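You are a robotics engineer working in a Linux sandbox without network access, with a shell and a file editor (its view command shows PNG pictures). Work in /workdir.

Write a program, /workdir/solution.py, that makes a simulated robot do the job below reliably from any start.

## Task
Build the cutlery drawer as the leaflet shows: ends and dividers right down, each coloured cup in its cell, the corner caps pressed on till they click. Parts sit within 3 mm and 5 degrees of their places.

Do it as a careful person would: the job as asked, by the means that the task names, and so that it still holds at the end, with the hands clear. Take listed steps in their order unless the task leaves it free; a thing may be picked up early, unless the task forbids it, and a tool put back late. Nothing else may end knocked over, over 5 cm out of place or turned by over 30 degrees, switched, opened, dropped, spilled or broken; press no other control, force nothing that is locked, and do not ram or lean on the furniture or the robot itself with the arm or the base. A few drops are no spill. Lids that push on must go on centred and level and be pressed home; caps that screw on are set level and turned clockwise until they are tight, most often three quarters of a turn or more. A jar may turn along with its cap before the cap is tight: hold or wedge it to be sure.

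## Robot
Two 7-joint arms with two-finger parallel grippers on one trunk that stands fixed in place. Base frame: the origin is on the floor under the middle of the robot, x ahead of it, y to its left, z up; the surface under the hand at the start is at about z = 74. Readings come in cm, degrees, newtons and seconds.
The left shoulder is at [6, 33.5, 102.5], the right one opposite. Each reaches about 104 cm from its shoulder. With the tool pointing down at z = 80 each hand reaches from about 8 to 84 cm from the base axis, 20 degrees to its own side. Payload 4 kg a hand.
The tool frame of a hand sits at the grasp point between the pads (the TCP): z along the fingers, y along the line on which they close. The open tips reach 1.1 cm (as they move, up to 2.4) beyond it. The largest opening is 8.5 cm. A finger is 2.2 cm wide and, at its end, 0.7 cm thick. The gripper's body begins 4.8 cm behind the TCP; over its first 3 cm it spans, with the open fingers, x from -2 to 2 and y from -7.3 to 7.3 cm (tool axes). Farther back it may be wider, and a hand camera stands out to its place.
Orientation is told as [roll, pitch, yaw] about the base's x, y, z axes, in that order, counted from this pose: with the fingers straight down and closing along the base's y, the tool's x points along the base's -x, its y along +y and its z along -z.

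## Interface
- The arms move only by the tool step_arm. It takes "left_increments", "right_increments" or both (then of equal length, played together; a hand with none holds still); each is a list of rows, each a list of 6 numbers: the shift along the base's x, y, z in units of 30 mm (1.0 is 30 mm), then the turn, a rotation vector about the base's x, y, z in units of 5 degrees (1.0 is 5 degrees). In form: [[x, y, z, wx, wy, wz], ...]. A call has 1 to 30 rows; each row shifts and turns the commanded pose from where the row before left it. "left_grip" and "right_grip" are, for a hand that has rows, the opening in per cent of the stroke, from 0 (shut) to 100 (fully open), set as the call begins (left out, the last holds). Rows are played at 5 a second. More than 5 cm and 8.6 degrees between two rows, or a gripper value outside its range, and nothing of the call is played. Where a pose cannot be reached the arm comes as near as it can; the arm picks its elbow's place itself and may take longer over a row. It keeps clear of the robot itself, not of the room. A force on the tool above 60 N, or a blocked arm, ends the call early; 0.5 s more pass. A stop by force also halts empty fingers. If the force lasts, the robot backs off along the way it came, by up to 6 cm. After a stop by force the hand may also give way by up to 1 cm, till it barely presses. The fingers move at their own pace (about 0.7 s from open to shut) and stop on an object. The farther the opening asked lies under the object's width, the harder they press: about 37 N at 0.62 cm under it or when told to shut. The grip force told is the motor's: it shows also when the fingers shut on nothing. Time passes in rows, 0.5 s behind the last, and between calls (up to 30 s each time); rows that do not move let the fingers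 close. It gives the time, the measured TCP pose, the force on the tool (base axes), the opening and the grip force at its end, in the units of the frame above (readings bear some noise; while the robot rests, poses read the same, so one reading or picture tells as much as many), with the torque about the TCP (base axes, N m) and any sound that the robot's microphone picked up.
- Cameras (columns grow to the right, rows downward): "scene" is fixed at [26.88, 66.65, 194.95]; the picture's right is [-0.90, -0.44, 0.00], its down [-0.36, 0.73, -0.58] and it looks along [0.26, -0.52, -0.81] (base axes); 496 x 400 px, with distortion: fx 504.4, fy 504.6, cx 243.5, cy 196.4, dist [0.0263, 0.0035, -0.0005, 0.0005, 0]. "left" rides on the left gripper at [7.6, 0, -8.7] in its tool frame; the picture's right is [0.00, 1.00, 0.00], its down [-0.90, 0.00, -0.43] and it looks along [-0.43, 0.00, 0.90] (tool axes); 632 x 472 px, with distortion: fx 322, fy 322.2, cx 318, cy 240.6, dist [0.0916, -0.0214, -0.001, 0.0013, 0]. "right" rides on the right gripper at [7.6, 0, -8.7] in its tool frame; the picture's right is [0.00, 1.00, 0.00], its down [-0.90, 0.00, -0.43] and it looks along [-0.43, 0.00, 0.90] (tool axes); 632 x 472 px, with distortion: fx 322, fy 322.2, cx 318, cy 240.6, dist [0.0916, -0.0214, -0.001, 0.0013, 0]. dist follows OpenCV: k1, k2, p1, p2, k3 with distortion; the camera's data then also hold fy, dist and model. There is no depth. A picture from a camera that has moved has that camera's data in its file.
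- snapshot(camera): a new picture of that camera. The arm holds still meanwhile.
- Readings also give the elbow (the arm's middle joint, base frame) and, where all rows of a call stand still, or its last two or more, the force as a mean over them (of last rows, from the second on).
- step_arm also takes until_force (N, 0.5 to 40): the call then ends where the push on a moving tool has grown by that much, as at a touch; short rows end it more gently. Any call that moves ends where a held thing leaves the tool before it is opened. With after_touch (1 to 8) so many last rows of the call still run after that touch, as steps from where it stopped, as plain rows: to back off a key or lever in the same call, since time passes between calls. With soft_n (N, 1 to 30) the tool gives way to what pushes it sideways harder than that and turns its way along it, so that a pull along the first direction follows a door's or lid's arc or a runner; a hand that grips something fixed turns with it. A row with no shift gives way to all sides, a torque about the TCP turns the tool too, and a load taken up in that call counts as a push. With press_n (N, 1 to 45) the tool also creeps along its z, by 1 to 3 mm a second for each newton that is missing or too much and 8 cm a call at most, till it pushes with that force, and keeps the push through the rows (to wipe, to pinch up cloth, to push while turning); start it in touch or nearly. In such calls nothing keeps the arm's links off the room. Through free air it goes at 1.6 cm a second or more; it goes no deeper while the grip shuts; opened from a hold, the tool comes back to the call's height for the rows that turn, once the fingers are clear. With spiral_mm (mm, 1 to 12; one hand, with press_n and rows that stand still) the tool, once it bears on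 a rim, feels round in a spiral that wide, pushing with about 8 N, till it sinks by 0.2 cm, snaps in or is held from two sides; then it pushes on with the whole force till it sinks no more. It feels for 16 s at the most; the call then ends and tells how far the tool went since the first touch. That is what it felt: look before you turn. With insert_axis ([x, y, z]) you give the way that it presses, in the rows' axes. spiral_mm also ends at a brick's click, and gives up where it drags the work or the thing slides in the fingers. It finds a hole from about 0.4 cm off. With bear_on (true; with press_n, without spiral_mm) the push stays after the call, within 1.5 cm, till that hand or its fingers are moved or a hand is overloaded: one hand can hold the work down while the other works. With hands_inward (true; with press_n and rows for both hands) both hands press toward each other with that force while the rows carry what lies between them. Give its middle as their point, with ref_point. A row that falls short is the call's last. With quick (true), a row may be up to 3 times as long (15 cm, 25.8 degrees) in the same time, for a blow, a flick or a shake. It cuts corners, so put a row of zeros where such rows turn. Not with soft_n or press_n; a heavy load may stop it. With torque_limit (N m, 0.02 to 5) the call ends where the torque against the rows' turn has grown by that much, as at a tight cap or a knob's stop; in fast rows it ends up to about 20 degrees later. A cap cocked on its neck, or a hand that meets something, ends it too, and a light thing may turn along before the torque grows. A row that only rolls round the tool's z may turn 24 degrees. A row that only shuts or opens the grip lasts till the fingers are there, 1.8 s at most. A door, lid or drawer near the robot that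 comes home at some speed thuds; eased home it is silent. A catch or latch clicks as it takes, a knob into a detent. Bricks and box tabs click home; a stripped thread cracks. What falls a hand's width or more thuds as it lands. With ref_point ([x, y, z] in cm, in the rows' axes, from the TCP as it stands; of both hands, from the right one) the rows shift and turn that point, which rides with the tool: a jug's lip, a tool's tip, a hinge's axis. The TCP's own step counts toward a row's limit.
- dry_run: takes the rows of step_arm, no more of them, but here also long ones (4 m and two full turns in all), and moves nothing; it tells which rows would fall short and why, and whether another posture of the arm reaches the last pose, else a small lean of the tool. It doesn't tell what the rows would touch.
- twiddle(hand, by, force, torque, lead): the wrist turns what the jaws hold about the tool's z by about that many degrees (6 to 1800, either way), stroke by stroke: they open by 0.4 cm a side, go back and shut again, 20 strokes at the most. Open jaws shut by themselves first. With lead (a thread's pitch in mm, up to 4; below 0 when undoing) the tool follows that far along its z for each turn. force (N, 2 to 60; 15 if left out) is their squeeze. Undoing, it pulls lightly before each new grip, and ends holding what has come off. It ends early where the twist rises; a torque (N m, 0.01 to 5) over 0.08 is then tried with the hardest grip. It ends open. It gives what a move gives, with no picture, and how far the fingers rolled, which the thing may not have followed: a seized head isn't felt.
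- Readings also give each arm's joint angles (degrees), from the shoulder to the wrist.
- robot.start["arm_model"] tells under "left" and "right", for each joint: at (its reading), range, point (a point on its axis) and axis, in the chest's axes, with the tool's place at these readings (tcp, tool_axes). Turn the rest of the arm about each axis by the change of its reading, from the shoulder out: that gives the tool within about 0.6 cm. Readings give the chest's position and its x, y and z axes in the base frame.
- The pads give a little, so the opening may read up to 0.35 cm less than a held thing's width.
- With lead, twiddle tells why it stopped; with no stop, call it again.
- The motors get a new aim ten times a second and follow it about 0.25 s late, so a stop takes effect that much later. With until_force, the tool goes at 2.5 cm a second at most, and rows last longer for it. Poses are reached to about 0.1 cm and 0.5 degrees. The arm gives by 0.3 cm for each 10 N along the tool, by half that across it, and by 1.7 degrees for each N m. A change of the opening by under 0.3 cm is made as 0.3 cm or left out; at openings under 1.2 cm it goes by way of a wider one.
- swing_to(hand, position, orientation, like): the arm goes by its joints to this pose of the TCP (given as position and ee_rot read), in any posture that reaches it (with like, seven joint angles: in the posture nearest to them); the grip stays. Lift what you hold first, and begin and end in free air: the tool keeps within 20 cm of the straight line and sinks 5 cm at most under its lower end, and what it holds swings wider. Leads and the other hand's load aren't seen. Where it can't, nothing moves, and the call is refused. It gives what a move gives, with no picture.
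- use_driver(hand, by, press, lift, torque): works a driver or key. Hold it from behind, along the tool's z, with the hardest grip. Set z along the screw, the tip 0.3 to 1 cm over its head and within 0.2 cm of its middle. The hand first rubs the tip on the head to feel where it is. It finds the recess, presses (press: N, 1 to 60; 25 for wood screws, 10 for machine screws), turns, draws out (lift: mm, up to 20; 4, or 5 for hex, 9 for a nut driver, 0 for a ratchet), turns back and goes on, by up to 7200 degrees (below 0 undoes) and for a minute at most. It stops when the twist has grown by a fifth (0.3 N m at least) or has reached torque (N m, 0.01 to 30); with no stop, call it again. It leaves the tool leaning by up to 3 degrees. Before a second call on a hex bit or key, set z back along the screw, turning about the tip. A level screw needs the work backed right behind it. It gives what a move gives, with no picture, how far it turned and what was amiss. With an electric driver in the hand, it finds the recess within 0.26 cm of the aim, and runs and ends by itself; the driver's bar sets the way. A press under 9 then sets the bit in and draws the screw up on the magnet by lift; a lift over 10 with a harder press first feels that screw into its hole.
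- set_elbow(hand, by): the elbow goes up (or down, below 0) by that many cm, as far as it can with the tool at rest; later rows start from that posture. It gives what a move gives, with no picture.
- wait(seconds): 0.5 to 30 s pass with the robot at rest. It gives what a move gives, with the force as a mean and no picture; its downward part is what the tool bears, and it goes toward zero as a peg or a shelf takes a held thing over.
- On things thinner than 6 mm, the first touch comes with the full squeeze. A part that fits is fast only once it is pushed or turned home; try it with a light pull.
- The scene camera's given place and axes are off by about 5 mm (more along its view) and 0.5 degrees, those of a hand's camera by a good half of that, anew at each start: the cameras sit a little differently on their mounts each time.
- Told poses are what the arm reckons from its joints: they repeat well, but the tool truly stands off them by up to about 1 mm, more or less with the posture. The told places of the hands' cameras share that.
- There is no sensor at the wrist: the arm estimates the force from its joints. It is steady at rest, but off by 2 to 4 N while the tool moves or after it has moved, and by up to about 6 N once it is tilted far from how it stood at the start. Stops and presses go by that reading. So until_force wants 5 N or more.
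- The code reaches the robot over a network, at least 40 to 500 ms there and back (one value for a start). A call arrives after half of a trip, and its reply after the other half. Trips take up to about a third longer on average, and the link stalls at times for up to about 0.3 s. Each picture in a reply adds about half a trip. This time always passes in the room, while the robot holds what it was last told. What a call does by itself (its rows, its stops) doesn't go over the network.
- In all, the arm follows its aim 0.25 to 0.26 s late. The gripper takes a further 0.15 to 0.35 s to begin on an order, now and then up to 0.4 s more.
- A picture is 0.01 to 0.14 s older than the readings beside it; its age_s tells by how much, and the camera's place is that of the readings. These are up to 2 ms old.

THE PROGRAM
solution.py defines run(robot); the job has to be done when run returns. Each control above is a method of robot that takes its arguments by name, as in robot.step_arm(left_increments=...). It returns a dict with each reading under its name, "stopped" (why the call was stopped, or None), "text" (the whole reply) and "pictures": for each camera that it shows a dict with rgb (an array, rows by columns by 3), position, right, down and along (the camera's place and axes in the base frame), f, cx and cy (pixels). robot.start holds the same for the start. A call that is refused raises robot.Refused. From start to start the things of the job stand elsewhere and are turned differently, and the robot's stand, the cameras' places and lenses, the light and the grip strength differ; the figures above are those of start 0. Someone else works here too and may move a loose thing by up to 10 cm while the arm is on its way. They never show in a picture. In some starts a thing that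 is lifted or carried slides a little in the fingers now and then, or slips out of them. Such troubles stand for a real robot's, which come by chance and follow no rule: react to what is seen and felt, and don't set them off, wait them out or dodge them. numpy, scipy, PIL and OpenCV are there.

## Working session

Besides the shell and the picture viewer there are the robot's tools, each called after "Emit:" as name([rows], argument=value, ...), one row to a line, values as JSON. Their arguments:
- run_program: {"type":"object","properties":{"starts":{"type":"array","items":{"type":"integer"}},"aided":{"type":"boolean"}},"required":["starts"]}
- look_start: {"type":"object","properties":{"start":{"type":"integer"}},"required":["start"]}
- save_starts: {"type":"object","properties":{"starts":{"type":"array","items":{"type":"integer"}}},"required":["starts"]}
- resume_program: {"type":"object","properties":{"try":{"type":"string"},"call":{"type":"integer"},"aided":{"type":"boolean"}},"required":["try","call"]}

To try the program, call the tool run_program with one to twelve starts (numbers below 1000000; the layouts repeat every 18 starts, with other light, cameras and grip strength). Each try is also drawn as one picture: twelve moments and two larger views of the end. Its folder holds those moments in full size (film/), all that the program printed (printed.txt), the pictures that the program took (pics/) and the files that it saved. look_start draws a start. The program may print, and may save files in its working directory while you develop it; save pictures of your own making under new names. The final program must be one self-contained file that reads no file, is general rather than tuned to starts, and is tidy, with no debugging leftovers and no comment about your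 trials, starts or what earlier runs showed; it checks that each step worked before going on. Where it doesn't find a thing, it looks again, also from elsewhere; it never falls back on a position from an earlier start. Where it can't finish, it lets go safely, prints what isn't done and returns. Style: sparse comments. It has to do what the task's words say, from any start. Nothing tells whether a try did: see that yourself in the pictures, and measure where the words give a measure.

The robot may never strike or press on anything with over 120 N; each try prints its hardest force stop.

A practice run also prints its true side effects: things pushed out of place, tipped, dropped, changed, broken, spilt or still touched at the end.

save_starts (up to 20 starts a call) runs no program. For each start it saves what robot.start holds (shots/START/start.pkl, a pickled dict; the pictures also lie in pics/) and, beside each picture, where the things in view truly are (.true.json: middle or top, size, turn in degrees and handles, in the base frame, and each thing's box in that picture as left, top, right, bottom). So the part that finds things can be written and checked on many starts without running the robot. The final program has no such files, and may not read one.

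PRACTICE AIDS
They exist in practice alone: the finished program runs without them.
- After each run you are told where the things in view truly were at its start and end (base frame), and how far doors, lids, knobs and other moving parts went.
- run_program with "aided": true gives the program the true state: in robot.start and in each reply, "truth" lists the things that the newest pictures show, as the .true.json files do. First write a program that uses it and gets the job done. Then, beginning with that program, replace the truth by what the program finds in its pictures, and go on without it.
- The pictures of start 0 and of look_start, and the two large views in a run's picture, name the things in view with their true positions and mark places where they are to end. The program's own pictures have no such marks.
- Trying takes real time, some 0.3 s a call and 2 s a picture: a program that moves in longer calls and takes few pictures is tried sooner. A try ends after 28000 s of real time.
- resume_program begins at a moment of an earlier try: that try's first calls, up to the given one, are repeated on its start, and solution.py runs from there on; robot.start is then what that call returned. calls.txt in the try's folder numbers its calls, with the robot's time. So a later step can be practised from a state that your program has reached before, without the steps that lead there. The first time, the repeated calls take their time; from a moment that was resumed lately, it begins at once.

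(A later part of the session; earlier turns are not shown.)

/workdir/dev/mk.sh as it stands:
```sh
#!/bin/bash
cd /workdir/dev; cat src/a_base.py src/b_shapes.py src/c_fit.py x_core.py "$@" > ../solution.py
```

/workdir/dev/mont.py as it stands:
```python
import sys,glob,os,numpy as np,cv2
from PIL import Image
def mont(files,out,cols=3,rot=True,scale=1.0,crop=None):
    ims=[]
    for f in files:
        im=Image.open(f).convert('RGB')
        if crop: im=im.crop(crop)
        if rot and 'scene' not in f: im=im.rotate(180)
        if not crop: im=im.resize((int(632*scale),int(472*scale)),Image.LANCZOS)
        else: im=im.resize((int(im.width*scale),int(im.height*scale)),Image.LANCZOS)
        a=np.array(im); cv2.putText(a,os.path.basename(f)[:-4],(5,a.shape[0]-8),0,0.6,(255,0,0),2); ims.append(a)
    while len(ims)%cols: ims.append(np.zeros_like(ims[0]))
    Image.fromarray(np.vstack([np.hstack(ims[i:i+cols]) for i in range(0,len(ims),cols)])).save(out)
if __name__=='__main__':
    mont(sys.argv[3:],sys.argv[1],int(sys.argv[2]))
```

Emit:
resume_program(try="013_start8", call=19, aided=true)

```text
start 8: the program ran to its end; ended at 103 s after 58 calls; force stops 0; side effects: cd cross is still touched; picture: runs/014_start8/film.png
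truly, at the start (base frame, cm): drawer shell middle [57.1, -8.0, 78.1], turned -92.0 degrees; drawer back middle [54.9, -33.3, 77.3], turned -92.0 degrees; cutlery drawer front middle [56.1, 21.2, 78.6], turned -104.0 degrees; cross divider middle [58.4, -38.4, 77.2], turned -8.0 degrees; long divider middle [33.3, -5.5, 77.2], turned -92.0 degrees; cross divider middle [57.8, -42.9, 77.2], turned -8.0 degrees; long divider middle [37.8, -5.7, 77.2], turned -92.0 degrees; drawer cup middle [50.1, 44.7, 77.3], turned 117.0 degrees; drawer cup middle [61.6, 33.1, 77.3], turned -82.0 degrees; drawer cup middle [40.6, 33.9, 77.3], turned -116.0 degrees; corner cap middle [40.4, 23.8, 74.6], turned -152.0 degrees; corner cap middle [30.2, 19.7, 74.6], turned 170.0 degrees; corner cap middle [34.1, -34.6, 74.6], turned 43.0 degrees; corner cap middle [41.6, -43.6, 74.6], turned -22.0 degrees; long stand middle [35.6, -5.6, 75.0], turned -92.0 degrees; short stand middle [58.1, -40.7, 75.0], turned -8.0 degrees
truly, at the end (base frame, cm): drawer shell middle [57.1, -8.0, 78.1], turned -92.0 degrees; drawer back middle [54.9, -33.3, 77.3], turned -92.0 degrees; cutlery drawer front middle [56.1, 21.2, 78.6], turned -104.0 degrees; cross divider middle [58.4, -38.4, 77.2], turned -8.0 degrees; long divider middle [33.3, -5.5, 77.2], turned -92.0 degrees; cross divider middle [56.5, -20.0, 84.8], turned -2.0 degrees; long divider middle [37.8, -5.7, 77.2], turned -92.0 degrees; drawer cup middle [50.1, 44.7, 77.3], turned 117.0 degrees; drawer cup middle [61.6, 33.1, 77.3], turned -82.0 degrees; drawer cup middle [40.6, 33.9, 77.3], turned -116.0 degrees; corner cap middle [40.4, 23.8, 74.6], turned -152.0 degrees; corner cap middle [30.2, 19.7, 74.6], turned 170.0 degrees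; corner cap middle [34.1, -34.6, 74.6], turned 43.0 degrees; corner cap middle [41.6, -43.6, 74.6], turned -22.0 degrees; short stand middle [58.1, -40.7, 75.0], turned -8.0 degrees; drawer leaflet middle [81.8, -11.6, 87.3], turned -90.0 degrees
0 0.3 [-0.01  0.21 -0.09] F[0. 1. 0.] yaw [0.0, 0.0, -1.9] M 0.16 | [-0.03  0.18 -0.41] F[ 0. -1.  1.] yaw [-0.2, 0.0, -1.9] M 0.2
0 0.2 [-0.04  0.18 -0.07] F[ 1. -0.  0.] yaw [0.0, 0.0, -1.9] M 0.13 | [-0.04  0.18 -0.41] F[1. 0. 1.] yaw [0.0, 0.0, -1.9] M 0.14
0 0.15 [ 0.01  0.09 -0.02] F[-0. -1. -0.] yaw [0.0, 0.0, -1.9] M -0.01 | [ 0.02  0.08 -0.39] F[-1. -0. -1.] yaw [0.1, 0.0, -1.9] M -0.08
0 0.1 [-0.07  0.05 -0.01] F[-0. -0.  0.] yaw [0.0, 0.0, -1.9] M -0.11 | [-0.06  0.09 -0.35] F[-0.  2.  0.] yaw [0.2, 0.0, -1.9] M -0.12
0 0.05 [ 0.03 -0.02  0.  ] F[ 1. -1.  1.] yaw [0.0, 0.0, -1.9] M 0.13 | [-0.07  0.07 -0.34] F[1. 2. 1.] yaw [0.3, 0.0, -1.9] M 0.12
0 0 [-0.08 -0.    0.06] F[1. 0. 1.] yaw [0.0, 0.0, -1.9] M 0.13 | [-0.06  0.01 -0.34] F[1. 0. 1.] yaw [0.1, 0.0, -1.9] M 0.19
0 -0.05 [ 0.   -0.14  0.07] F[-0.  0.  1.] yaw [0.0, 0.0, -1.9] M 0.17 | [-0.02 -0.03 -0.3 ] F[-1.  2.  0.] yaw [0.2, 0.1, -1.9] M 0.11
0 -0.1 [-0.02 -0.09  0.04] F[ 0. -0.  0.] yaw [0.0, 0.0, -1.9] M 0.24 | [-0.01 -0.09 -0.2 ] F[0. 2. 3.] yaw [0.3, 0.0, -1.9] M 0.22
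0 -0.15 [-0.01 -0.15  0.08] F[-0.  0.  1.] yaw [0.0, 0.0, -1.9] M 0.23 | [ 0.01 -0.08 -0.18] F[-1.  2.  3.] yaw [0.2, 0.0, -1.9] M 0.23
0 0 [-0.03 -0.07  0.08] F[-0. -0.  1.] yaw [0.0, 0.0, -1.9] M 0.09 | [-0.04 -0.02 -0.25] F[-1.  1.  1.] yaw [0.1, 0.0, -1.9] M -0.06
0.1 0 [ 0.08 -0.01  0.15] F[1. 0. 1.] yaw [0.0, 0.0, -1.9] M 0.15 | [ 0.07 -0.02 -0.18] F[ 1. -0.  2.] yaw [0.0, 0.0, -1.9] M 0.15
0.2 0 [ 0.2  -0.01  0.18] F[-0. -0. -0.] yaw [0.0, 0.0, -1.9] M 0.2 | [ 0.18 -0.02 -0.25] F[-1. -1. -1.] yaw [0.0, 0.0, -1.9] M 0.13
-0.1 0 [-0.14 -0.04  0.2 ] F[0. 0. 0.] yaw [0.0, 0.0, -1.9] M 0.39 | [-0.12 -0.03 -0.2 ] F[-0.  1.  0.] yaw [0.1, 0.0, -1.9] M 0.28
-0.2 0 [-0.26 -0.02  0.18] F[-0. -0.  1.] yaw [0.0, 0.0, -1.9] M 0.18 | [-0.26 -0.02 -0.14] F[0. 0. 2.] yaw [0.0, 0.0, -1.9] M 0.26
[{'name': 'drawer shell', 'centre': [57.1, -8.0, 78.1], 'size': [40.0, 21.6, 8.2], 'yaw': -92.0, 'tilt': 0, 'foot_top_z': [74.0, 82.2]}, {'name': 'cross divider', 'centre': [58.4, -38.4, 77.2], 'size': [19.3, 0.6, 5.5], 'yaw': -8.0, 'tilt': 0, 'foot_top_z': [74.5, 80.0]}, {'name': 'cross divider', 'centre': [56.5, -20.0, 84.8], 'size': [19.3, 0.6, 5.5], 'yaw': -2.0, 'tilt': 0, 'foot_top_z': [82.0, 87.6]}]
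```

```bash
cd /workdir/dev; cat > e7.py <<'E'
def run(robot):
    np.set_printoptions(precision=2,suppress=True,linewidth=170)
    h='right'; c=np.array([56.727,-19.927,87.17])
    def go(d,n=1,still=1,**kw): return robot.step_arm(right_increments=[[float(v) for v in np.array(d)/3/n]+[0,0,0]]*n+[[0]*6]*still,**kw)
    r=go((0,0,-0.7)); cur=np.array([0,0.0])
    for dx,dy in ((0,0.8),(0,0.6),(0,0.5),(0,0.4),(0,0.3),(0.6,0.1),(0.45,0.1),(0.3,0.1)):
        r=go((dx-cur[0],dy-cur[1],0)); cur=np.array([dx,dy]); p0=np.array(r[h+'_position'])-c; f0=np.array(r[h+'_contact_force'])
        out=[]
        for k in range(4):
            r=go((0,0,-0.35),2,2); p=np.array(r[h+'_position'])-c; f=np.array(r[h+'_contact_force'])-f0
            out.append(f"{p}{np.round(f).astype(int)}")
        go((0,0,1.4),2,1)
        r=robot.snapshot(camera='left')
        print(dx,dy,' | '.join(out),[(t['centre'],t['tilt']) for t in r['truth'] if t['centre'][2]>81 and 'cross' in t['name'] or 'shell' in t['name']])
E
./mk.sh e7.py
```

```text
(no output)
```

Emit:
resume_program(try="013_start8", call=19, aided=true)

```text
start 8: the program ran to its end; ended at 96 s after 57 calls; force stops 0; side effects: cd cross is still touched; picture: runs/015_start8/film.png
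truly, at the start (base frame, cm): drawer shell middle [57.1, -8.0, 78.1], turned -92.0 degrees; drawer back middle [54.9, -33.3, 77.3], turned -92.0 degrees; cutlery drawer front middle [56.1, 21.2, 78.6], turned -104.0 degrees; cross divider middle [58.4, -38.4, 77.2], turned -8.0 degrees; long divider middle [33.3, -5.5, 77.2], turned -92.0 degrees; cross divider middle [57.8, -42.9, 77.2], turned -8.0 degrees; long divider middle [37.8, -5.7, 77.2], turned -92.0 degrees; drawer cup middle [50.1, 44.7, 77.3], turned 117.0 degrees; drawer cup middle [61.6, 33.1, 77.3], turned -82.0 degrees; drawer cup middle [40.6, 33.9, 77.3], turned -116.0 degrees; corner cap middle [40.4, 23.8, 74.6], turned -152.0 degrees; corner cap middle [30.2, 19.7, 74.6], turned 170.0 degrees; corner cap middle [34.1, -34.6, 74.6], turned 43.0 degrees; corner cap middle [41.6, -43.6, 74.6], turned -22.0 degrees; long stand middle [35.6, -5.6, 75.0], turned -92.0 degrees; short stand middle [58.1, -40.7, 75.0], turned -8.0 degrees
truly, at the end (base frame, cm): drawer shell middle [57.3, -8.0, 78.1], turned -92.0 degrees; drawer back middle [54.9, -33.3, 77.3], turned -92.0 degrees; cutlery drawer front middle [56.1, 21.2, 78.6], turned -104.0 degrees; cross divider middle [58.4, -38.4, 77.2], turned -8.0 degrees; long divider middle [33.3, -5.5, 77.2], turned -92.0 degrees; cross divider middle [56.9, -19.9, 85.0], turned -2.0 degrees; long divider middle [37.8, -5.7, 77.2], turned -92.0 degrees; drawer cup middle [50.1, 44.7, 77.3], turned 117.0 degrees; drawer cup middle [61.6, 33.1, 77.3], turned -82.0 degrees; drawer cup middle [40.6, 33.9, 77.3], turned -116.0 degrees; corner cap middle [40.4, 23.8, 74.6], turned -152.0 degrees; corner cap middle [30.2, 19.7, 74.6], turned 170.0 degrees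; corner cap middle [34.1, -34.6, 74.6], turned 43.0 degrees; corner cap middle [41.6, -43.6, 74.6], turned -22.0 degrees; short stand middle [58.1, -40.7, 75.0], turned -8.0 degrees; drawer leaflet middle [81.8, -11.6, 87.3], turned -90.0 degrees
0 0.8 [-0.04  0.77  0.  ][0 1 1] | [-0.05  0.78 -0.01][-1  0  8] | [-0.06  0.8  -0.01][-3 -1 13] | [-0.07  0.82 -0.03][-4 -1 18] [([57.1, -8.0, 78.1], 0), ([56.7, -19.2, 84.6], 0)]
0 0.6 [-0.05  0.53 -0.03][-1  0  1] | [-0.06  0.55 -0.05][-2 -1  7] | [-0.07  0.57 -0.06][-3 -1 12] | [-0.1   0.59 -0.06][-5 -2 19] [([57.1, -8.0, 78.1], 0), ([56.7, -19.4, 84.6], 0)]
0 0.5 [0.   0.46 0.02][-1 -1  1] | [-0.02  0.49 -0.02][-2 -1  6] | [-0.03  0.5  -0.03][-3 -2 11] | [-0.04  0.51 -0.04][-4 -3 17] [([57.1, -8.0, 78.1], 0), ([56.7, -19.5, 84.6], 0)]
0 0.4 [-0.03  0.36  0.07][0 0 0] | [-0.09  0.39 -0.08][-2  0  4] | [-0.09  0.4  -0.08][-2 -1 10] | [-0.1   0.41 -0.09][-5 -1 17] [([57.1, -8.0, 78.1], 0), ([56.6, -19.6, 84.8], 4)]
0 0.3 [-0.03  0.25  0.07][0 0 0] | [-0.1   0.28 -0.18][-2  0  3] | [-0.08  0.22 -0.54][0 0 3] | [-0.08  0.23 -0.57][-1 -1  9] [([57.2, -8.0, 78.1], 0), ([56.7, -19.7, 84.8], 3)]
0.6 0.1 [0.55 0.09 0.09][-2  0  1] | [ 0.48  0.07 -0.07][-4  2  2] | [ 0.52  0.06 -0.46][-3  2  1] | [ 0.52  0.07 -0.47][-6  0  8] [([57.3, -8.0, 78.1], 0), ([57.3, -19.9, 84.8], 1)]
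0.45 0.1 [0.42 0.05 0.15][0 0 0] | [ 0.42  0.04 -0.17][ 1  1 -1] | [ 0.46  0.03 -0.46][ 1 -1  0] | [ 0.4  -0.   -0.88][0 0 0] [([57.3, -8.0, 78.1], 0), ([57.1, -19.9, 85.0], 1)]
0.3 0.1 [0.32 0.08 0.22][0 0 1] | [ 0.28  0.07 -0.17][0 1 1] | [ 0.27  0.06 -0.45][1 0 2] | [ 0.28  0.05 -0.82][ 0 -1  2] [([57.3, -8.0, 78.1], 0), ([56.9, -19.9, 85.0], 1)]
```

```bash
cd /workdir/dev; cat > e7.py <<'E'
def run(robot):
    np.set_printoptions(precision=2,suppress=True,linewidth=170)
    h='right'; c=np.array([56.727,-19.887,87.17])
    def go(d,n=1,still=1,w=0,**kw): return robot.step_arm(right_increments=[[float(v) for v in np.array(d)/3/n]+[0,0,w/5/n]]*n+[[0]*6]*still,**kw)
    r=go((0,0,-0.6)); cur=np.array([0,0.0,0])
    for dx,dy,w in ((0,-0.1,0),(0,-0.2,0),(0.2,0.3,0),(-0.2,0.1,1.3),(0,0.1,-1.3)):
        r=go((dx-cur[0],dy-cur[1],0),w=w-cur[2]); cur=np.array([dx,dy,w]); p0=np.array(r[h+'_position'])-c; f0=np.array(r[h+'_contact_force'])
        out=[f"{p0} {r[h+'_ee_rot'][2]}"]
        for k in range(4):
            r=go((0,0,-0.5),3,2); p=np.array(r[h+'_position'])-c; f=np.array(r[h+'_contact_force'])-f0
            out.append(f"{p}{np.round(f).astype(int)}")
        go((0,0,2.0),2,1)
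        r=robot.snapshot(camera='left')
        print(dx,dy,w,' | '.join(out),[(t['centre'],t['tilt'],t['yaw']) for t in r['truth'] if t['centre'][2]>81 and 'cross' in t['name'] or 'shell' in t['name']])
    r=go((-cur[0],0.1-cur[1],0),w=-cur[2])
    r=go((0,0,-8),25,0,until_force=10); print(np.array(r[h+'_position'])-c,r[h+'_contact_force'],r['stopped'],r.get('heard'))
    r=go((0,0,0),1,3,right_grip=30); r=go((0,0,8),3); r=robot.snapshot(camera='left')
    print([(t['centre'],t['tilt'],t['yaw'],t['foot_top_z']) for t in r['truth'] if 'cross' in t['name'] or 'shell' in t['name']])
E
./mk.sh e7.py
```

```text
(no output)
```

Emit:
resume_program(try="013_start8", call=19, aided=true)

```text
start 8: the program ran to its end; ended at 83 s after 41 calls; force stops 0; side effects: none; picture: runs/016_start8/film.png
truly, at the start (base frame, cm): drawer shell middle [57.1, -8.0, 78.1], turned -92.0 degrees; drawer back middle [54.9, -33.3, 77.3], turned -92.0 degrees; cutlery drawer front middle [56.1, 21.2, 78.6], turned -104.0 degrees; cross divider middle [58.4, -38.4, 77.2], turned -8.0 degrees; long divider middle [33.3, -5.5, 77.2], turned -92.0 degrees; cross divider middle [57.8, -42.9, 77.2], turned -8.0 degrees; long divider middle [37.8, -5.7, 77.2], turned -92.0 degrees; drawer cup middle [50.1, 44.7, 77.3], turned 117.0 degrees; drawer cup middle [61.6, 33.1, 77.3], turned -82.0 degrees; drawer cup middle [40.6, 33.9, 77.3], turned -116.0 degrees; corner cap middle [40.4, 23.8, 74.6], turned -152.0 degrees; corner cap middle [30.2, 19.7, 74.6], turned 170.0 degrees; corner cap middle [34.1, -34.6, 74.6], turned 43.0 degrees; corner cap middle [41.6, -43.6, 74.6], turned -22.0 degrees; long stand middle [35.6, -5.6, 75.0], turned -92.0 degrees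; short stand middle [58.1, -40.7, 75.0], turned -8.0 degrees
truly, at the end (base frame, cm): drawer shell middle [56.9, -8.3, 78.1], turned -92.0 degrees; drawer back middle [54.9, -33.3, 77.3], turned -92.0 degrees; cutlery drawer front middle [56.1, 21.2, 78.6], turned -104.0 degrees; cross divider middle [58.4, -38.4, 77.2], turned -8.0 degrees; long divider middle [33.3, -5.5, 77.2], turned -92.0 degrees; cross divider middle [57.1, -22.3, 78.6], turned -9.0 degrees; long divider middle [37.8, -5.7, 77.2], turned -92.0 degrees; drawer cup middle [50.1, 44.7, 77.3], turned 117.0 degrees; drawer cup middle [61.6, 33.1, 77.3], turned -82.0 degrees; drawer cup middle [40.6, 33.9, 77.3], turned -116.0 degrees; corner cap middle [40.4, 23.8, 74.6], turned -152.0 degrees; corner cap middle [30.2, 19.7, 74.6], turned 170.0 degrees; corner cap middle [34.1, -34.6, 74.6], turned 43.0 degrees; corner cap middle [41.6, -43.6, 74.6], turned -22.0 degrees; short stand middle [58.1, -40.7, 75.0], turned -8.0 degrees; drawer leaflet middle [81.8, -11.6, 87.3], turned -90.0 degrees
0 -0.1 0 [-0.07 -0.21  0.36] -1.9 | [-0.04 -0.18  0.  ][0 1 3] | [-0.01 -0.14 -0.73][-1  3  0] | [ 0.01 -0.17 -1.1 ][2 1 1] | [ 0.   -0.14 -1.71][0 1 0] [([57.1, -8.1, 78.1], 0, -92.0), ([56.6, -20.1, 84.6], 2, -2.0)]
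0 -0.2 0 [-0.02 -0.28  0.33] -1.9 | [-0.03 -0.24 -0.22][0 0 0] | [-0.03 -0.19 -0.6 ][0 1 4] | [-0.02 -0.27 -1.22][0 1 1] | [ 0.02 -0.26 -1.71][-1  0  0] [([57.1, -8.2, 78.1], 0, -92.0), ([56.6, -20.2, 84.6], 2, -2.0)]
0.2 0.3 0 [0.19 0.28 0.27] -1.9 | [ 0.17  0.29 -0.09][-1  0  3] | [ 0.17  0.23 -0.65][0 0 3] | [ 0.13  0.26 -1.15][-1  0  2] | [ 0.1   0.25 -1.62][-2  0  3] [([57.1, -8.2, 78.1], 0, -92.0), ([57.0, -19.7, 84.7], 9, -2.0)]
-0.2 0.1 1.3 [-0.24 -0.02  0.2 ] -0.9 | [-0.2  -0.02 -0.27][1 0 0] | [-0.22  0.04 -0.81][ 1 -1  1] | [-0.19  0.04 -1.29][1 0 2] | [-0.19  0.02 -1.68][-1  1  4] [([57.0, -8.2, 78.1], 0, -92.0), ([56.6, -19.9, 84.6], 9, -1.0)]
0 0.1 -1.3 [0.02 0.05 0.21] -3.3 | [-0.04  0.03 -0.3 ][0 0 0] | [-0.04  0.07 -0.8 ][0 0 1] | [ 0.03  0.02 -1.33][2 0 1] | [ 0.01 -0.01 -1.75][0 0 4] [([57.0, -8.2, 78.1], 0, -92.0), ([56.8, -19.9, 84.6], 9, -3.0)]
[ 0.1   0.02 -2.4 ] [2.0, -1.8, 0.3] stopped in row 11 (right hand): the force on the tool changed by as much as was asked; the commanded pose now lies on the row's line, as far along as the tool got None
[([56.9, -8.3, 78.1], 0, -92.0, [74.0, 82.2]), ([58.4, -38.4, 77.2], 0, -8.0, [74.5, 80.0]), ([57.1, -22.3, 78.6], 92, -9.0, [74.8, 82.4])]
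```

```bash
cd /workdir; python3 - <<'E'
import pickle
s=pickle.load(open('shots/0/start.pkl','rb'))
for h in ('left','right'):
    m=s['arm_model'][h]
    for k,v in m.items():
        if isinstance(v,list) and isinstance(v[0],dict):
            for j in v: print(j)
        else: print(k,v)
print(s['text'][:1500])
E
cat runs/005_start8/printed.txt | cut -c1-220 | head -60
```

```text
at [1.38, 33.5, -36.66, 76.71, 19.9, 76.22, 141.83]
range [[-175.0, 175.0], [-126.0, 126.0], [-175.0, 175.0], [2.0, 145.0], [-175.0, 175.0], [-117.0, 117.0], [-175.0, 175.0]]
point [[6.0, 33.0, -12.84], [6.01, 33.54, 0.0], [17.64, 33.89, 17.54], [28.92, 33.11, 35.3], [44.5, 20.11, 30.52], [52.58, 13.74, 27.98], [52.56, 13.75, 11.24]]
axis [[0.0, 0.0, -1.0], [0.0242, 0.9997, 0.0], [0.5518, -0.0133, 0.8339], [0.5172, 0.7899, -0.3296], [0.7636, -0.5998, -0.2393], [0.6179, 0.7863, 0.0009], [-0.0002, 0.0014, -1.0]]
slides [False, False, False, False, False, False, False]
tcp [52.56, 13.77, -2.97]
tool_axes [[-1.0, -0.0001, 0.0002], [-0.0001, 1.0, 0.0014], [-0.0002, 0.0014, -1.0]]
at [-42.22, 31.68, -68.01, 88.68, 29.49, 79.67, 151.71]
range [[-175.0, 175.0], [-126.0, 126.0], [-175.0, 175.0], [2.0, 145.0], [-175.0, 175.0], [-117.0, 117.0], [-175.0, 175.0]]
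point [[6.0, -33.0, -12.84], [5.64, -33.4, 0.0], [13.39, -41.29, 17.9], [21.36, -48.2, 36.12], [39.24, -38.01, 32.74], [48.42, -33.07, 30.87], [48.43, -33.0, 14.12]]
axis [[0.0, 0.0, 1.0], [0.6719, 0.7406, 0.0], [-0.3889, 0.3528, -0.851], [-0.3329, 0.8075, 0.4869], [-0.8678, -0.4644, 0.1769], [-0.4714, 0.8819, 0.0027], [-0.0009, -0.0035, 1.0]]
slides [False, False, False, False, False, False, False]
tcp [48.44, -32.95, -0.08]
tool_axes [[-1.0, 0.0028, -0.0009], [0.0028, 1.0, 0.0035], [0.0009, 0.0035, -1.0]]
clock: 0.0
left_position: [52.57, 13.78, 99.51]
left_ee_rot: [0.1, 0.0, 0.0]
left_contact_force: [0.0, 0.0, 0.0]
left_moment: [0.0, 0.0, 0.0]
left_width: 8.51
left_grip_force: 0.1
left_joint angles: [1.4, 33.5, -36.7, 76.7, 19.9, 76.2, 141.8]
left_elbow: [28.9, 33.1, 137.79]
right_position: [48.44, -32.96, 102.4]
right_ee_rot: [0.2, -0.1, -0.2]
right_contact_force: [0.0, 0.0, 0.0]
right_moment: [0.0, 0.0, 0.0]
right_width: 8.51
right_grip_force: 0.1
right_joint angles: [-42.2, 31.7, -68.0, 88.7, 29.5, 79.7, 151.7]
right_elbow: [21.41, -48.2, 138.6]
chest position: [-0.0, 0.0, 102.48]
chest axes: [[1.0, 0.0, 0.0], [0.0, 1.0, 0.0], [0.0, 0.0, 1.0]]
move right [ 60 -25  95] -> [ 59.98 -25.03  95.12] [0.0, -0.1, 0.1] F [-0.3, -1.9, -0.2] w 8.52 J [-21.0, 52.0, -66.5, 71.7, 46.7, 83.9, 139.9] stop None t 2.4 []
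zero [59.97, -25.04, 94.98] [0.0, -0.1, 0.1] [0.0, -1.8, 0.3] [0.18, 0.21, -0.13] [-21.0, 52.0, -66.5, 71.8, 46.7, 83.8, 139.9] 3.9
zero [59.97, -25.04, 94.98] [0.0, -0.1, 0.1] [0.0, -1.8, 0.3] [0.18, 0.21, -0.13] [-21.0, 52.0, -66.5, 71.8, 46.7, 83.8, 139.9] 4.8
zero [59.97, -25.03, 94.98] [0.0, -0.1, 0.1] [0.0, -1.8, 0.3] [0.17, 0.21, -0.13] [-21.0, 52.0, -66.5, 71.8, 46.7, 83.8, 139.9] 5.6
x+.03 [59.97, -25.03, 94.98] [0.0, -0.1, 0.1] [0.0, -1.8, 0.4] [0.17, 0.21, -0.13] [-21.0, 52.0, -66.5, 71.8, 46.7, 83.8, 139.9] 6.4
x+.03 [60.06, -25.0, 95.02] [0.0, -0.1, 0.1] [-0.5, -1.7, 0.4] [0.14, 0.13, -0.14] [-20.8, 52.1, -66.4, 71.5, 46.7, 83.9, 140.0] 7.2
x+.03 [60.03, -25.03, 95.04] [0.0, -0.1, 0.1] [-0.5, -1.8, 0.7] [0.16, 0.13, -0.13] [-20.9, 52.1, -66.5, 71.6, 46.7, 83.9, 139.9] 8.1
x+.03 [60.03, -25.02, 95.04] [0.0, -0.1, 0.1] [-0.6, -1.8, 0.7] [0.15, 0.13, -0.13] [-20.9, 52.1, -66.5, 71.6, 46.7, 83.9, 139.9] 8.9
x+.03 [60.15, -24.98, 95.04] [0.0, -0.1, 0.1] [-0.7, -1.8, 0.6] [0.13, 0.06, -0.16] [-20.7, 52.2, -66.4, 71.3, 46.7, 84.0, 140.0] 9.7
x+.03 [60.16, -25.09, 95.02] [0.0, -0.1, 0.1] [-0.4, -2.3, 0.2] [0.26, 0.11, -0.13] [-20.8, 52.2, -66.4, 71.3, 46.8, 84.0, 140.1] 10.5
x+.03 [60.16, -25.08, 95.02] [0.0, -0.1, 0.1] [-0.4, -2.3, 0.1] [0.26, 0.1, -0.13] [-20.8, 52.2, -66.4, 71.3, 46.8, 84.0, 140.1] 11.4
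x+.03 [60.29, -25.04, 95.03] [0.0, -0.1, 0.1] [-0.2, -2.0, 0.1] [0.2, 0.08, -0.14] [-20.7, 52.3, -66.3, 71.0, 46.8, 84.1, 140.2] 12.2
x-.03 [60.28, -25.04, 95.02] [0.0, -0.1, 0.1] [-0.2, -2.0, 0.2] [0.2, 0.07, -0.14] [-20.7, 52.3, -66.3, 71.1, 46.8, 84.1, 140.2] 13.0
x-.03 [60.15, -25.07, 95.02] [0.0, -0.1, 0.1] [0.1, -1.9, -0.3] [0.28, 0.09, -0.14] [-20.8, 52.2, -66.4, 71.3, 46.7, 84.0, 140.1] 13.9
x-.03 [60.16, -25.07, 95.02] [0.0, -0.1, 0.1] [0.0, -1.9, -0.3] [0.27, 0.08, -0.14] [-20.8, 52.2, -66.4, 71.3, 46.7, 84.0, 140.1] 14.7
x-.03 [60.15, -25.07, 95.01] [0.0, -0.1, 0.1] [0.0, -1.9, -0.3] [0.28, 0.08, -0.14] [-20.8, 52.2, -66.4, 71.3, 46.7, 84.0, 140.1] 15.5
x-.03 [60.03, -25.01, 95.01] [0.0, -0.1, 0.1] [0.7, -1.7, -0.3] [0.28, 0.21, -0.16] [-20.9, 52.0, -66.4, 71.6, 46.7, 83.9, 139.9] 16.3
x-.03 [60.03, -25.01, 95.01] [0.0, -0.1, 0.1] [0.6, -1.7, -0.4] [0.28, 0.2, -0.16] [-20.9, 52.1, -66.4, 71.6, 46.7, 83.9, 139.9] 17.1
y+.03 [60.03, -25.01, 95.0] [0.0, -0.1, 0.1] [0.7, -1.7, -0.4] [0.28, 0.21, -0.16] [-20.9, 52.1, -66.4, 71.6, 46.7, 83.9, 139.9] 18.0
y+.03 [60.03, -25.01, 95.01] [0.0, -0.1, 0.1] [0.7, -1.7, -0.4] [0.28, 0.21, -0.16] [-20.9, 52.1, -66.4, 71.6, 46.7, 83.9, 139.9] 18.8
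y+.03 [60.03, -25.01, 95.01] [0.0, -0.1, 0.1] [0.7, -1.7, -0.4] [0.28, 0.21, -0.16] [-20.9, 52.1, -66.4, 71.6, 46.7, 83.9, 139.9] 19.6
y+.03 [59.98, -24.91, 95.01] [0.0, -0.1, 0.1] [0.8, -1.9, -0.2] [0.33, 0.2, -0.14] [-20.8, 52.0, -66.4, 71.7, 46.7, 83.8, 139.8] 20.5
y+.03 [60.07, -24.87, 95.02] [0.0, -0.1, 0.1] [0.4, -1.5, -0.1] [0.22, 0.16, -0.17] [-20.6, 52.1, -66.4, 71.4, 46.7, 83.9, 139.9] 21.3
y+.03 [60.07, -24.88, 95.02] [0.0, -0.1, 0.1] [0.4, -1.5, -0.1] [0.21, 0.15, -0.17] [-20.7, 52.1, -66.4, 71.4, 46.7, 83.9, 139.9] 22.1
yaw+.1 [60.07, -24.88, 95.02] [0.0, -0.1, 0.1] [0.4, -1.5, -0.2] [0.23, 0.15, -0.17] [-20.7, 52.1, -66.4, 71.4, 46.7, 83.9, 139.9] 22.9
yaw+.1 [60.07, -24.88, 95.02] [0.0, -0.1, 0.1] [0.4, -1.5, -0.1] [0.24, 0.15, -0.17] [-20.7, 52.1, -66.4, 71.4, 46.7, 83.9, 139.9] 23.8
yaw+.1 [60.07, -24.88, 95.02] [0.0, -0.1, 0.1] [0.4, -1.5, -0.1] [0.23, 0.15, -0.17] [-20.7, 52.1, -66.4, 71.4, 46.7, 83.9, 139.9] 24.6
yaw+.1 [60.07, -24.88, 95.02] [0.0, -0.1, 0.1] [0.4, -1.5, -0.1] [0.23, 0.14, -0.16] [-20.7, 52.1, -66.4, 71.4, 46.7, 83.9, 139.9] 25.4
yaw+.1 [60.07, -24.88, 95.03] [0.0, -0.1, 0.6] [0.3, -1.4, -0.6] [0.2, 0.14, -0.16] [-20.7, 52.1, -66.5, 71.4, 46.8, 84.0, 140.4] 26.2
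yaw+.1 [60.07, -24.88, 95.01] [0.0, -0.1, 0.6] [0.3, -1.4, -0.6] [0.2, 0.14, -0.15] [-20.7, 52.2, -66.4, 71.4, 46.7, 84.0, 140.4] 27.0
yaw-.1 [60.07, -24.88, 95.02] [0.0, -0.1, 0.6] [0.3, -1.4, -0.6] [0.2, 0.13, -0.16] [-20.7, 52.1, -66.4, 71.4, 46.7, 84.0, 140.4] 27.9
yaw-.1 [60.07, -24.88, 95.02] [0.0, -0.1, 0.6] [0.2, -1.4, -0.6] [0.2, 0.12, -0.15] [-20.7, 52.1, -66.4, 71.4, 46.7, 84.0, 140.4] 28.7
yaw-.1 [60.07, -24.88, 95.0] [0.0, -0.1, 0.0] [0.7, -1.8, -0.5] [0.28, 0.21, -0.16] [-20.7, 52.1, -66.3, 71.4, 46.7, 83.9, 139.9] 29.5
yaw-.1 [60.07, -24.88, 95.03] [0.0, -0.1, 0.1] [0.6, -1.8, -0.4] [0.29, 0.21, -0.16] [-20.7, 52.1, -66.3, 71.4, 46.7, 83.9, 139.9] 30.3
yaw-.1 [60.07, -24.88, 95.02] [0.0, -0.1, 0.1] [0.7, -1.8, -0.4] [0.29, 0.21, -0.16] [-20.7, 52.1, -66.3, 71.4, 46.7, 83.9, 139.9] 31.2
yaw-.1 [60.07, -24.88, 95.02] [0.0, -0.1, 0.1] [0.6, -1.8, -0.5] [0.28, 0.2, -0.16] [-20.7, 52.1, -66.3, 71.4, 46.7, 83.9, 139.9] 32.0
z-.3 [60.09, -24.86, 94.66] [0.0, -0.1, 0.1] [0.4, -1.3, -0.6] [0.18, 0.17, -0.02] [-20.7, 52.3, -66.2, 71.8, 46.8, 83.5, 139.8] 32.8
z-.3 [60.1, -24.87, 94.46] [0.0, -0.1, 0.1] [0.7, -0.8, 0.3] [0.11, 0.23, 0.03] [-20.7, 52.4, -66.1, 72.0, 46.9, 83.2, 139.7] 33.6
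z-.3 [60.09, -24.88, 94.16] [0.0, -0.1, 0.1] [0.5, -0.9, 0.2] [0.12, 0.27, 0.08] [-20.7, 52.6, -66.0, 72.3, 47.0, 82.8, 139.5] 34.5
z-.3 [60.09, -24.88, 93.85] [0.0, -0.1, 0.1] [0.3, -1.4, 0.0] [0.24, 0.24, 0.04] [-20.8, 52.7, -65.9, 72.6, 47.1, 82.4, 139.4] 35.3
z-.3 [60.09, -24.87, 93.52] [0.0, -0.1, 0.1] [-0.1, -2.3, -0.2] [0.37, 0.22, 0.1] [-20.8, 52.9, -65.7, 72.9, 47.3, 82.1, 139.2] 36.1
z+3 [60.09, -24.86, 96.56] [0.1, -0.1, 0.1] [-0.4, -2.1, -2.0] [0.22, 0.12, -0.18] [-20.6, 51.6, -67.6, 69.7, 46.6, 86.1, 140.3] 37.1
z-3 [60.06, -24.88, 93.46] [0.0, -0.1, 0.1] [0.4, -1.6, -1.2] [0.24, 0.23, 0.04] [-20.9, 53.2, -66.3, 73.1, 47.8, 82.3, 138.9] 38.2
z+3 [60.04, -24.87, 96.52] [0.0, -0.2, 0.1] [0.0, -1.5, -0.5] [0.27, 0.18, -0.08] [-20.5, 51.3, -67.0, 70.0, 46.1, 85.8, 140.5] 39.2
z-3 [60.04, -24.89, 93.52] [0.0, -0.1, 0.1] [-0.2, -1.1, -0.4] [0.06, 0.11, 0.2] [-20.8, 52.9, -65.8, 73.0, 47.3, 82.1, 139.2] 40.2
z+3 [60.01, -24.83, 96.59] [0.1, -0.2, 0.1] [-0.5, -2.8, -1.0] [0.4, 0.14, -0.32] [-20.7, 51.5, -67.8, 70.0, 46.7, 86.1, 140.1] 41.3
z-3 [60.06, -24.89, 93.53] [0.0, -0.1, 0.1] [0.5, -2.1, -0.1] [0.4, 0.17, -0.03] [-21.0, 53.3, -66.5, 73.0, 47.9, 82.4, 138.8] 42.3
z+3 [60.04, -24.84, 96.54] [0.0, -0.2, 0.1] [-0.4, -3.1, -1.7] [0.46, 0.12, -0.19] [-20.6, 51.3, -67.2, 70.0, 46.3, 85.8, 140.4] 43.3
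z-3 [60.07, -24.89, 93.51] [0.0, -0.1, 0.1] [-0.5, -0.7, -0.7] [0.03, 0.16, 0.05] [-20.8, 53.1, -66.0, 73.0, 47.5, 82.1, 139.1] 44.3
x+9 [69.04, -24.87, 93.47] [0.0, 0.0, 0.1] [-1.7, -0.8, -0.4] [0.21, -0.11, -0.04] [-10.8, 61.6, -62.7, 46.8, 51.4, 91.8, 150.5] 45.7
x-9 [59.97, -24.91, 93.49] [-0.1, -0.3, 0.1] [-0.3, -0.8, -1.8] [0.17, 0.11, -0.14] [-21.2, 53.2, -66.7, 73.5, 48.2, 82.2, 138.5] 46.9
zero [60.03, -24.91, 93.47] [0.0, 0.0, 0.1] [0.0, -0.5, -1.1] [0.11, 0.15, -0.17] [-21.0, 53.4, -66.7, 73.1, 48.1, 82.5, 138.7] 47.8
x+9 [69.07, -24.84, 93.44] [0.1, 0.2, 0.1] [-1.0, -1.1, -0.5] [0.11, 0.07, -0.14] [-10.6, 61.5, -61.8, 46.5, 50.6, 91.7, 150.9] 49.0
x-9 [60.01, -24.89, 93.54] [-0.1, -0.4, 0.1] [-0.3, -2.2, -1.0] [0.37, 0.19, 0.03] [-21.1, 52.9, -66.3, 73.4, 47.8, 82.0, 138.7] 50.2
zero [60.03, -24.84, 93.54] [0.0, -0.1, 0.1] [-0.2, -1.9, -1.6] [0.31, 0.13, -0.01] [-20.9, 53.1, -66.3, 73.0, 47.7, 82.3, 138.9] 51.0
x+9 [69.02, -24.86, 93.53] [0.0, -0.1, 0.1] [-1.4, -2.7, -1.8] [0.43, -0.08, -0.11] [-10.7, 61.1, -61.4, 47.0, 50.3, 91.2, 150.8] 53.0
x-9 [60.12, -24.82, 93.5] [0.0, -0.1, 0.1] [0.0, -1.4, -1.3] [0.19, 0.22, -0.05] [-20.8, 53.1, -66.0, 72.9, 47.6, 82.2, 139.0] 55.0
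zero [60.01, -24.85, 93.5] [0.0, -0.1, 0.1] [0.5, -1.5, -1.5] [0.24, 0.32, -0.08] [-20.9, 53.0, -66.1, 73.2, 47.5, 82.1, 139.0] 56.6
clock: 59.2
left_position: [45.43, 7.15, 104.63]
```

Emit:
save_starts(starts=[18,29,36,1011])

```text
shots/18: start.pkl, pics/000_scene.true.json, pics/000_right.true.json, pics/000_left.true.json
shots/29: start.pkl, pics/000_scene.true.json, pics/000_right.true.json, pics/000_left.true.json
shots/36: start.pkl, pics/000_scene.true.json, pics/000_right.true.json, pics/000_left.true.json
shots/1011: start.pkl, pics/000_scene.true.json, pics/000_right.true.json, pics/000_left.true.json
```

```bash
cd /workdir; python3 - <<'E'
import json,glob,pickle
for s in (0,18,36,11,29,3,1011):
    th={}
    for f in sorted(glob.glob(f'shots/{s}/pics/*.true.json')):
        for t in json.load(open(f))['things']:
            th[(t['name'],tuple(t['centre']))]=t
    S=pickle.load(open(f'shots/{s}/start.pkl','rb'))
    print(s,S['left_position'],S['right_position'],S['left_ee_rot'],' | '.join(f"{n.split()[-1][:5] if 'divider' not in n else n[:2]} {c[0]:.0f},{c[1]:.0f},{c[2]:.1f},{t['yaw']:.0f}" for (n,c),t in sorted(th.items()) if 'divider' not in n and 'cap' not in n))
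for s in range(18):
    S=pickle.load(open(f'shots/{s}/start.pkl','rb'));print(s,S['left_position'],S['right_position'],S['left_ee_rot'],S['right_ee_rot'],S['left_joint angles'],S['right_joint angles'])
E
cd dev; python3 mont.py ../pics/z.png 3 ../shots/{0,18,36,11,29,1011}/pics/000_scene.png
```

```text
0 [52.57, 13.78, 99.51] [48.44, -32.96, 102.4] [0.1, 0.0, 0.0] front 68,18,78.6,-112 | back 77,-37,77.3,-92 | cup 54,32,77.3,-111 | cup 65,35,77.3,-90 | cup 82,32,77.3,-98 | shell 71,-11,78.1,-90 | stand 52,-13,75.0,-100 | stand 66,-48,75.0,-25
18 [53.12, 11.41, 100.49] [45.97, -29.08, 102.81] [0.0, 0.0, 0.1] front 68,19,78.6,-112 | back 77,-37,77.3,-92 | cup 54,32,77.3,-111 | cup 65,35,77.3,-90 | cup 82,32,77.3,-98 | shell 71,-11,78.1,-90 | stand 52,-13,75.0,-100 | stand 66,-48,75.0,-25
36 [53.71, 7.79, 102.58] [50.1, -37.77, 100.8] [0.0, 0.0, 0.1] front 68,19,78.6,-112 | back 77,-37,77.3,-92 | cup 54,32,77.3,-111 | cup 65,35,77.3,-90 | cup 82,32,77.3,-98 | shell 71,-11,78.1,-90 | stand 52,-13,75.0,-100 | stand 66,-48,75.0,-25
11 [50.37, 20.42, 101.84] [50.5, -20.03, 102.28] [0.0, 0.0, 0.0] front 75,30,78.6,-89 | back 77,-28,77.3,-92 | cup 57,39,77.3,37 | cup 69,46,77.3,-72 | cup 80,41,77.3,-104 | shell 77,-2,78.1,-100 | stand 53,-2,75.0,-95 | stand 69,-37,75.0,-27
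29 [43.44, 15.19, 105.01] [41.87, -19.04, 108.05] [0.0, 0.0, 0.0] front 75,30,78.6,-89 | back 77,-28,77.3,-92 | cup 57,39,77.3,37 | cup 69,46,77.3,-72 | cup 80,41,77.3,-104 | shell 77,-2,78.1,-100 | stand 53,-2,75.0,-95
3 [37.58, 2.03, 103.66] [52.46, -41.18, 103.09] [-0.1, 0.0, 0.2] front 61,22,78.6,-85 | back 58,-36,77.3,-90 | cup 45,38,77.3,21 | cup 60,32,77.3,-93 | cup 83,32,77.3,141 | shell 62,-12,78.1,78 | stand 40,-10,75.0,-89 | stand 63,-46,75.0,33
1011 [45.21, 8.33, 106.5] [45.29, -41.44, 105.45] [-0.1, 0.0, 0.1] front 61,22,78.6,-85 | back 58,-36,77.3,-90 | cup 45,38,77.3,21 | cup 60,32,77.3,-93 | cup 83,32,77.3,141 | shell 62,-12,78.1,78 | stand 40,-10,75.0,-89 | stand 63,-46,75.0,33
0 [52.57, 13.78, 99.51] [48.44, -32.96, 102.4] [0.1, 0.0, 0.0] [0.2, -0.1, -0.2] [1.4, 33.5, -36.7, 76.7, 19.9, 76.2, 141.8] [-42.2, 31.7, -68.0, 88.7, 29.5, 79.7, 151.7]
1 [48.36, 24.8, 99.93] [49.96, -21.49, 102.36] [0.0, 0.0, 0.0] [0.0, -0.1, 0.0] [-9.8, 21.9, -29.2, 91.2, 11.2, 69.8, 158.5] [-20.4, 31.8, -58.2, 83.2, 27.0, 79.8, 141.4]
2 [60.06, 7.52, 101.41] [45.41, -29.88, 105.12] [0.0, 0.0, 0.0] [0.0, -0.1, 0.0] [10.6, 47.4, -40.3, 48.7, 28.5, 91.5, 140.3] [-45.5, 36.3, -86.5, 90.0, 36.2, 87.9, 138.3]
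3 [37.58, 2.03, 103.66] [52.46, -41.18, 103.09] [-0.1, 0.0, 0.2] [-0.1, 0.0, 0.4] [26.6, 21.1, -25.6, 84.4, 9.2, 76.4, 127.0] [25.6, 30.9, 59.9, 81.5, -26.5, 82.6, -145.7]
4 [37.56, 1.79, 100.37] [41.71, -46.79, 108.6] [0.0, 0.0, 0.0] [0.0, 0.0, 0.0] [41.3, 20.7, -4.6, 88.9, 1.7, 70.4, 133.9] [20.0, 12.2, 52.1, 89.6, -9.7, 82.9, -147.4]
5 [44.45, 11.7, 106.51] [51.83, -35.25, 100.68] [-0.1, 0.0, 0.0] [-0.1, 0.0, 0.1] [1.0, 22.9, -42.1, 80.3, 15.2, 82.4, 137.2] [-41.6, 39.2, -70.4, 84.3, 37.0, 82.3, 150.6]
6 [53.33, 24.97, 100.55] [46.14, -28.73, 106.25] [0.1, 0.0, 0.0] [0.0, -0.1, 0.0] [-24.6, 38.8, -63.4, 80.1, 34.6, 81.9, 141.8] [-42.3, 34.1, -82.6, 86.9, 33.8, 88.4, 140.2]
7 [42.62, 17.18, 110.02] [40.86, -21.09, 108.68] [0.0, 0.0, 0.0] [0.0, 0.0, 0.0] [-3.7, 14.8, -35.9, 82.2, 8.7, 85.7, 148.0] [-33.9, 20.7, -73.4, 88.9, 19.8, 85.2, 139.9]
8 [45.43, 7.15, 104.63] [46.24, -28.56, 106.07] [0.0, 0.0, 0.0] [0.0, -0.1, 0.1] [20.9, 24.1, -19.1, 77.3, 7.8, 79.9, 140.2] [-41.9, 34.3, -82.5, 86.9, 34.0, 88.2, 139.9]
9 [53.43, 10.25, 100.54] [49.0, -23.53, 102.0] [0.0, -0.1, 0.1] [0.0, -0.1, 0.0] [9.5, 34.6, -29.7, 70.6, 16.7, 78.9, 142.0] [-25.8, 31.7, -62.3, 86.3, 28.3, 79.0, 141.6]
10 [52.41, 14.34, 100.09] [51.62, -35.6, 100.57] [0.0, 0.0, 0.0] [0.0, -0.1, 0.0] [4.8, 31.0, -28.7, 77.0, 14.8, 75.6, 146.3] [29.9, 27.5, 51.6, 87.6, -21.9, 75.5, -155.9]
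11 [50.37, 20.42, 101.84] [50.5, -20.03, 102.28] [0.0, 0.0, 0.0] [0.1, 0.0, 0.0] [-8.0, 26.7, -37.0, 82.8, 16.2, 76.0, 150.0] [-15.4, 31.1, -52.5, 81.5, 24.6, 79.3, 142.5]
12 [44.03, 13.27, 104.09] [49.31, -22.9, 102.04] [0.0, 0.0, 0.1] [0.0, -0.1, 0.0] [5.2, 20.1, -31.3, 86.2, 10.5, 76.7, 142.6] [-25.2, 32.8, -63.6, 85.5, 29.6, 79.9, 140.0]
13 [52.78, 12.9, 103.16] [48.5, -24.44, 105.39] [0.0, 0.0, 0.0] [0.0, -0.1, 0.0] [3.2, 32.8, -36.4, 70.7, 18.9, 82.4, 142.4] [-28.2, 29.8, -64.7, 82.9, 26.9, 84.0, 143.8]
14 [44.64, 11.11, 105.31] [47.45, -26.41, 102.94] [0.0, 0.0, 0.1] [0.1, 0.1, -0.1] [7.2, 22.1, -33.1, 81.4, 12.1, 80.0, 139.5] [-35.0, 32.8, -72.0, 88.6, 31.2, 81.5, 140.9]
15 [52.38, 14.53, 102.51] [49.91, -33.35, 101.76] [0.0, -0.1, 0.0] [-0.1, -0.1, 0.1] [5.5, 29.7, -27.5, 74.2, 13.6, 79.2, 147.6] [42.0, 29.2, 66.9, 89.8, -27.2, 79.0, -152.4]
16 [43.5, 14.62, 104.91] [48.45, -24.73, 102.12] [0.0, 0.1, 0.1] [0.1, 0.0, 0.0] [8.3, 17.2, -23.9, 87.1, 7.0, 77.3, 147.1] [-30.3, 33.2, -68.2, 87.6, 31.0, 80.3, 140.0]
17 [54.32, -0.89, 105.95] [49.38, -38.54, 99.93] [0.0, 0.0, 0.0] [0.1, 0.1, -0.1] [31.1, 41.7, -10.6, 43.5, 7.0, 95.2, 141.7] [26.3, 24.5, 49.6, 92.0, -19.4, 72.6, -153.4]
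```

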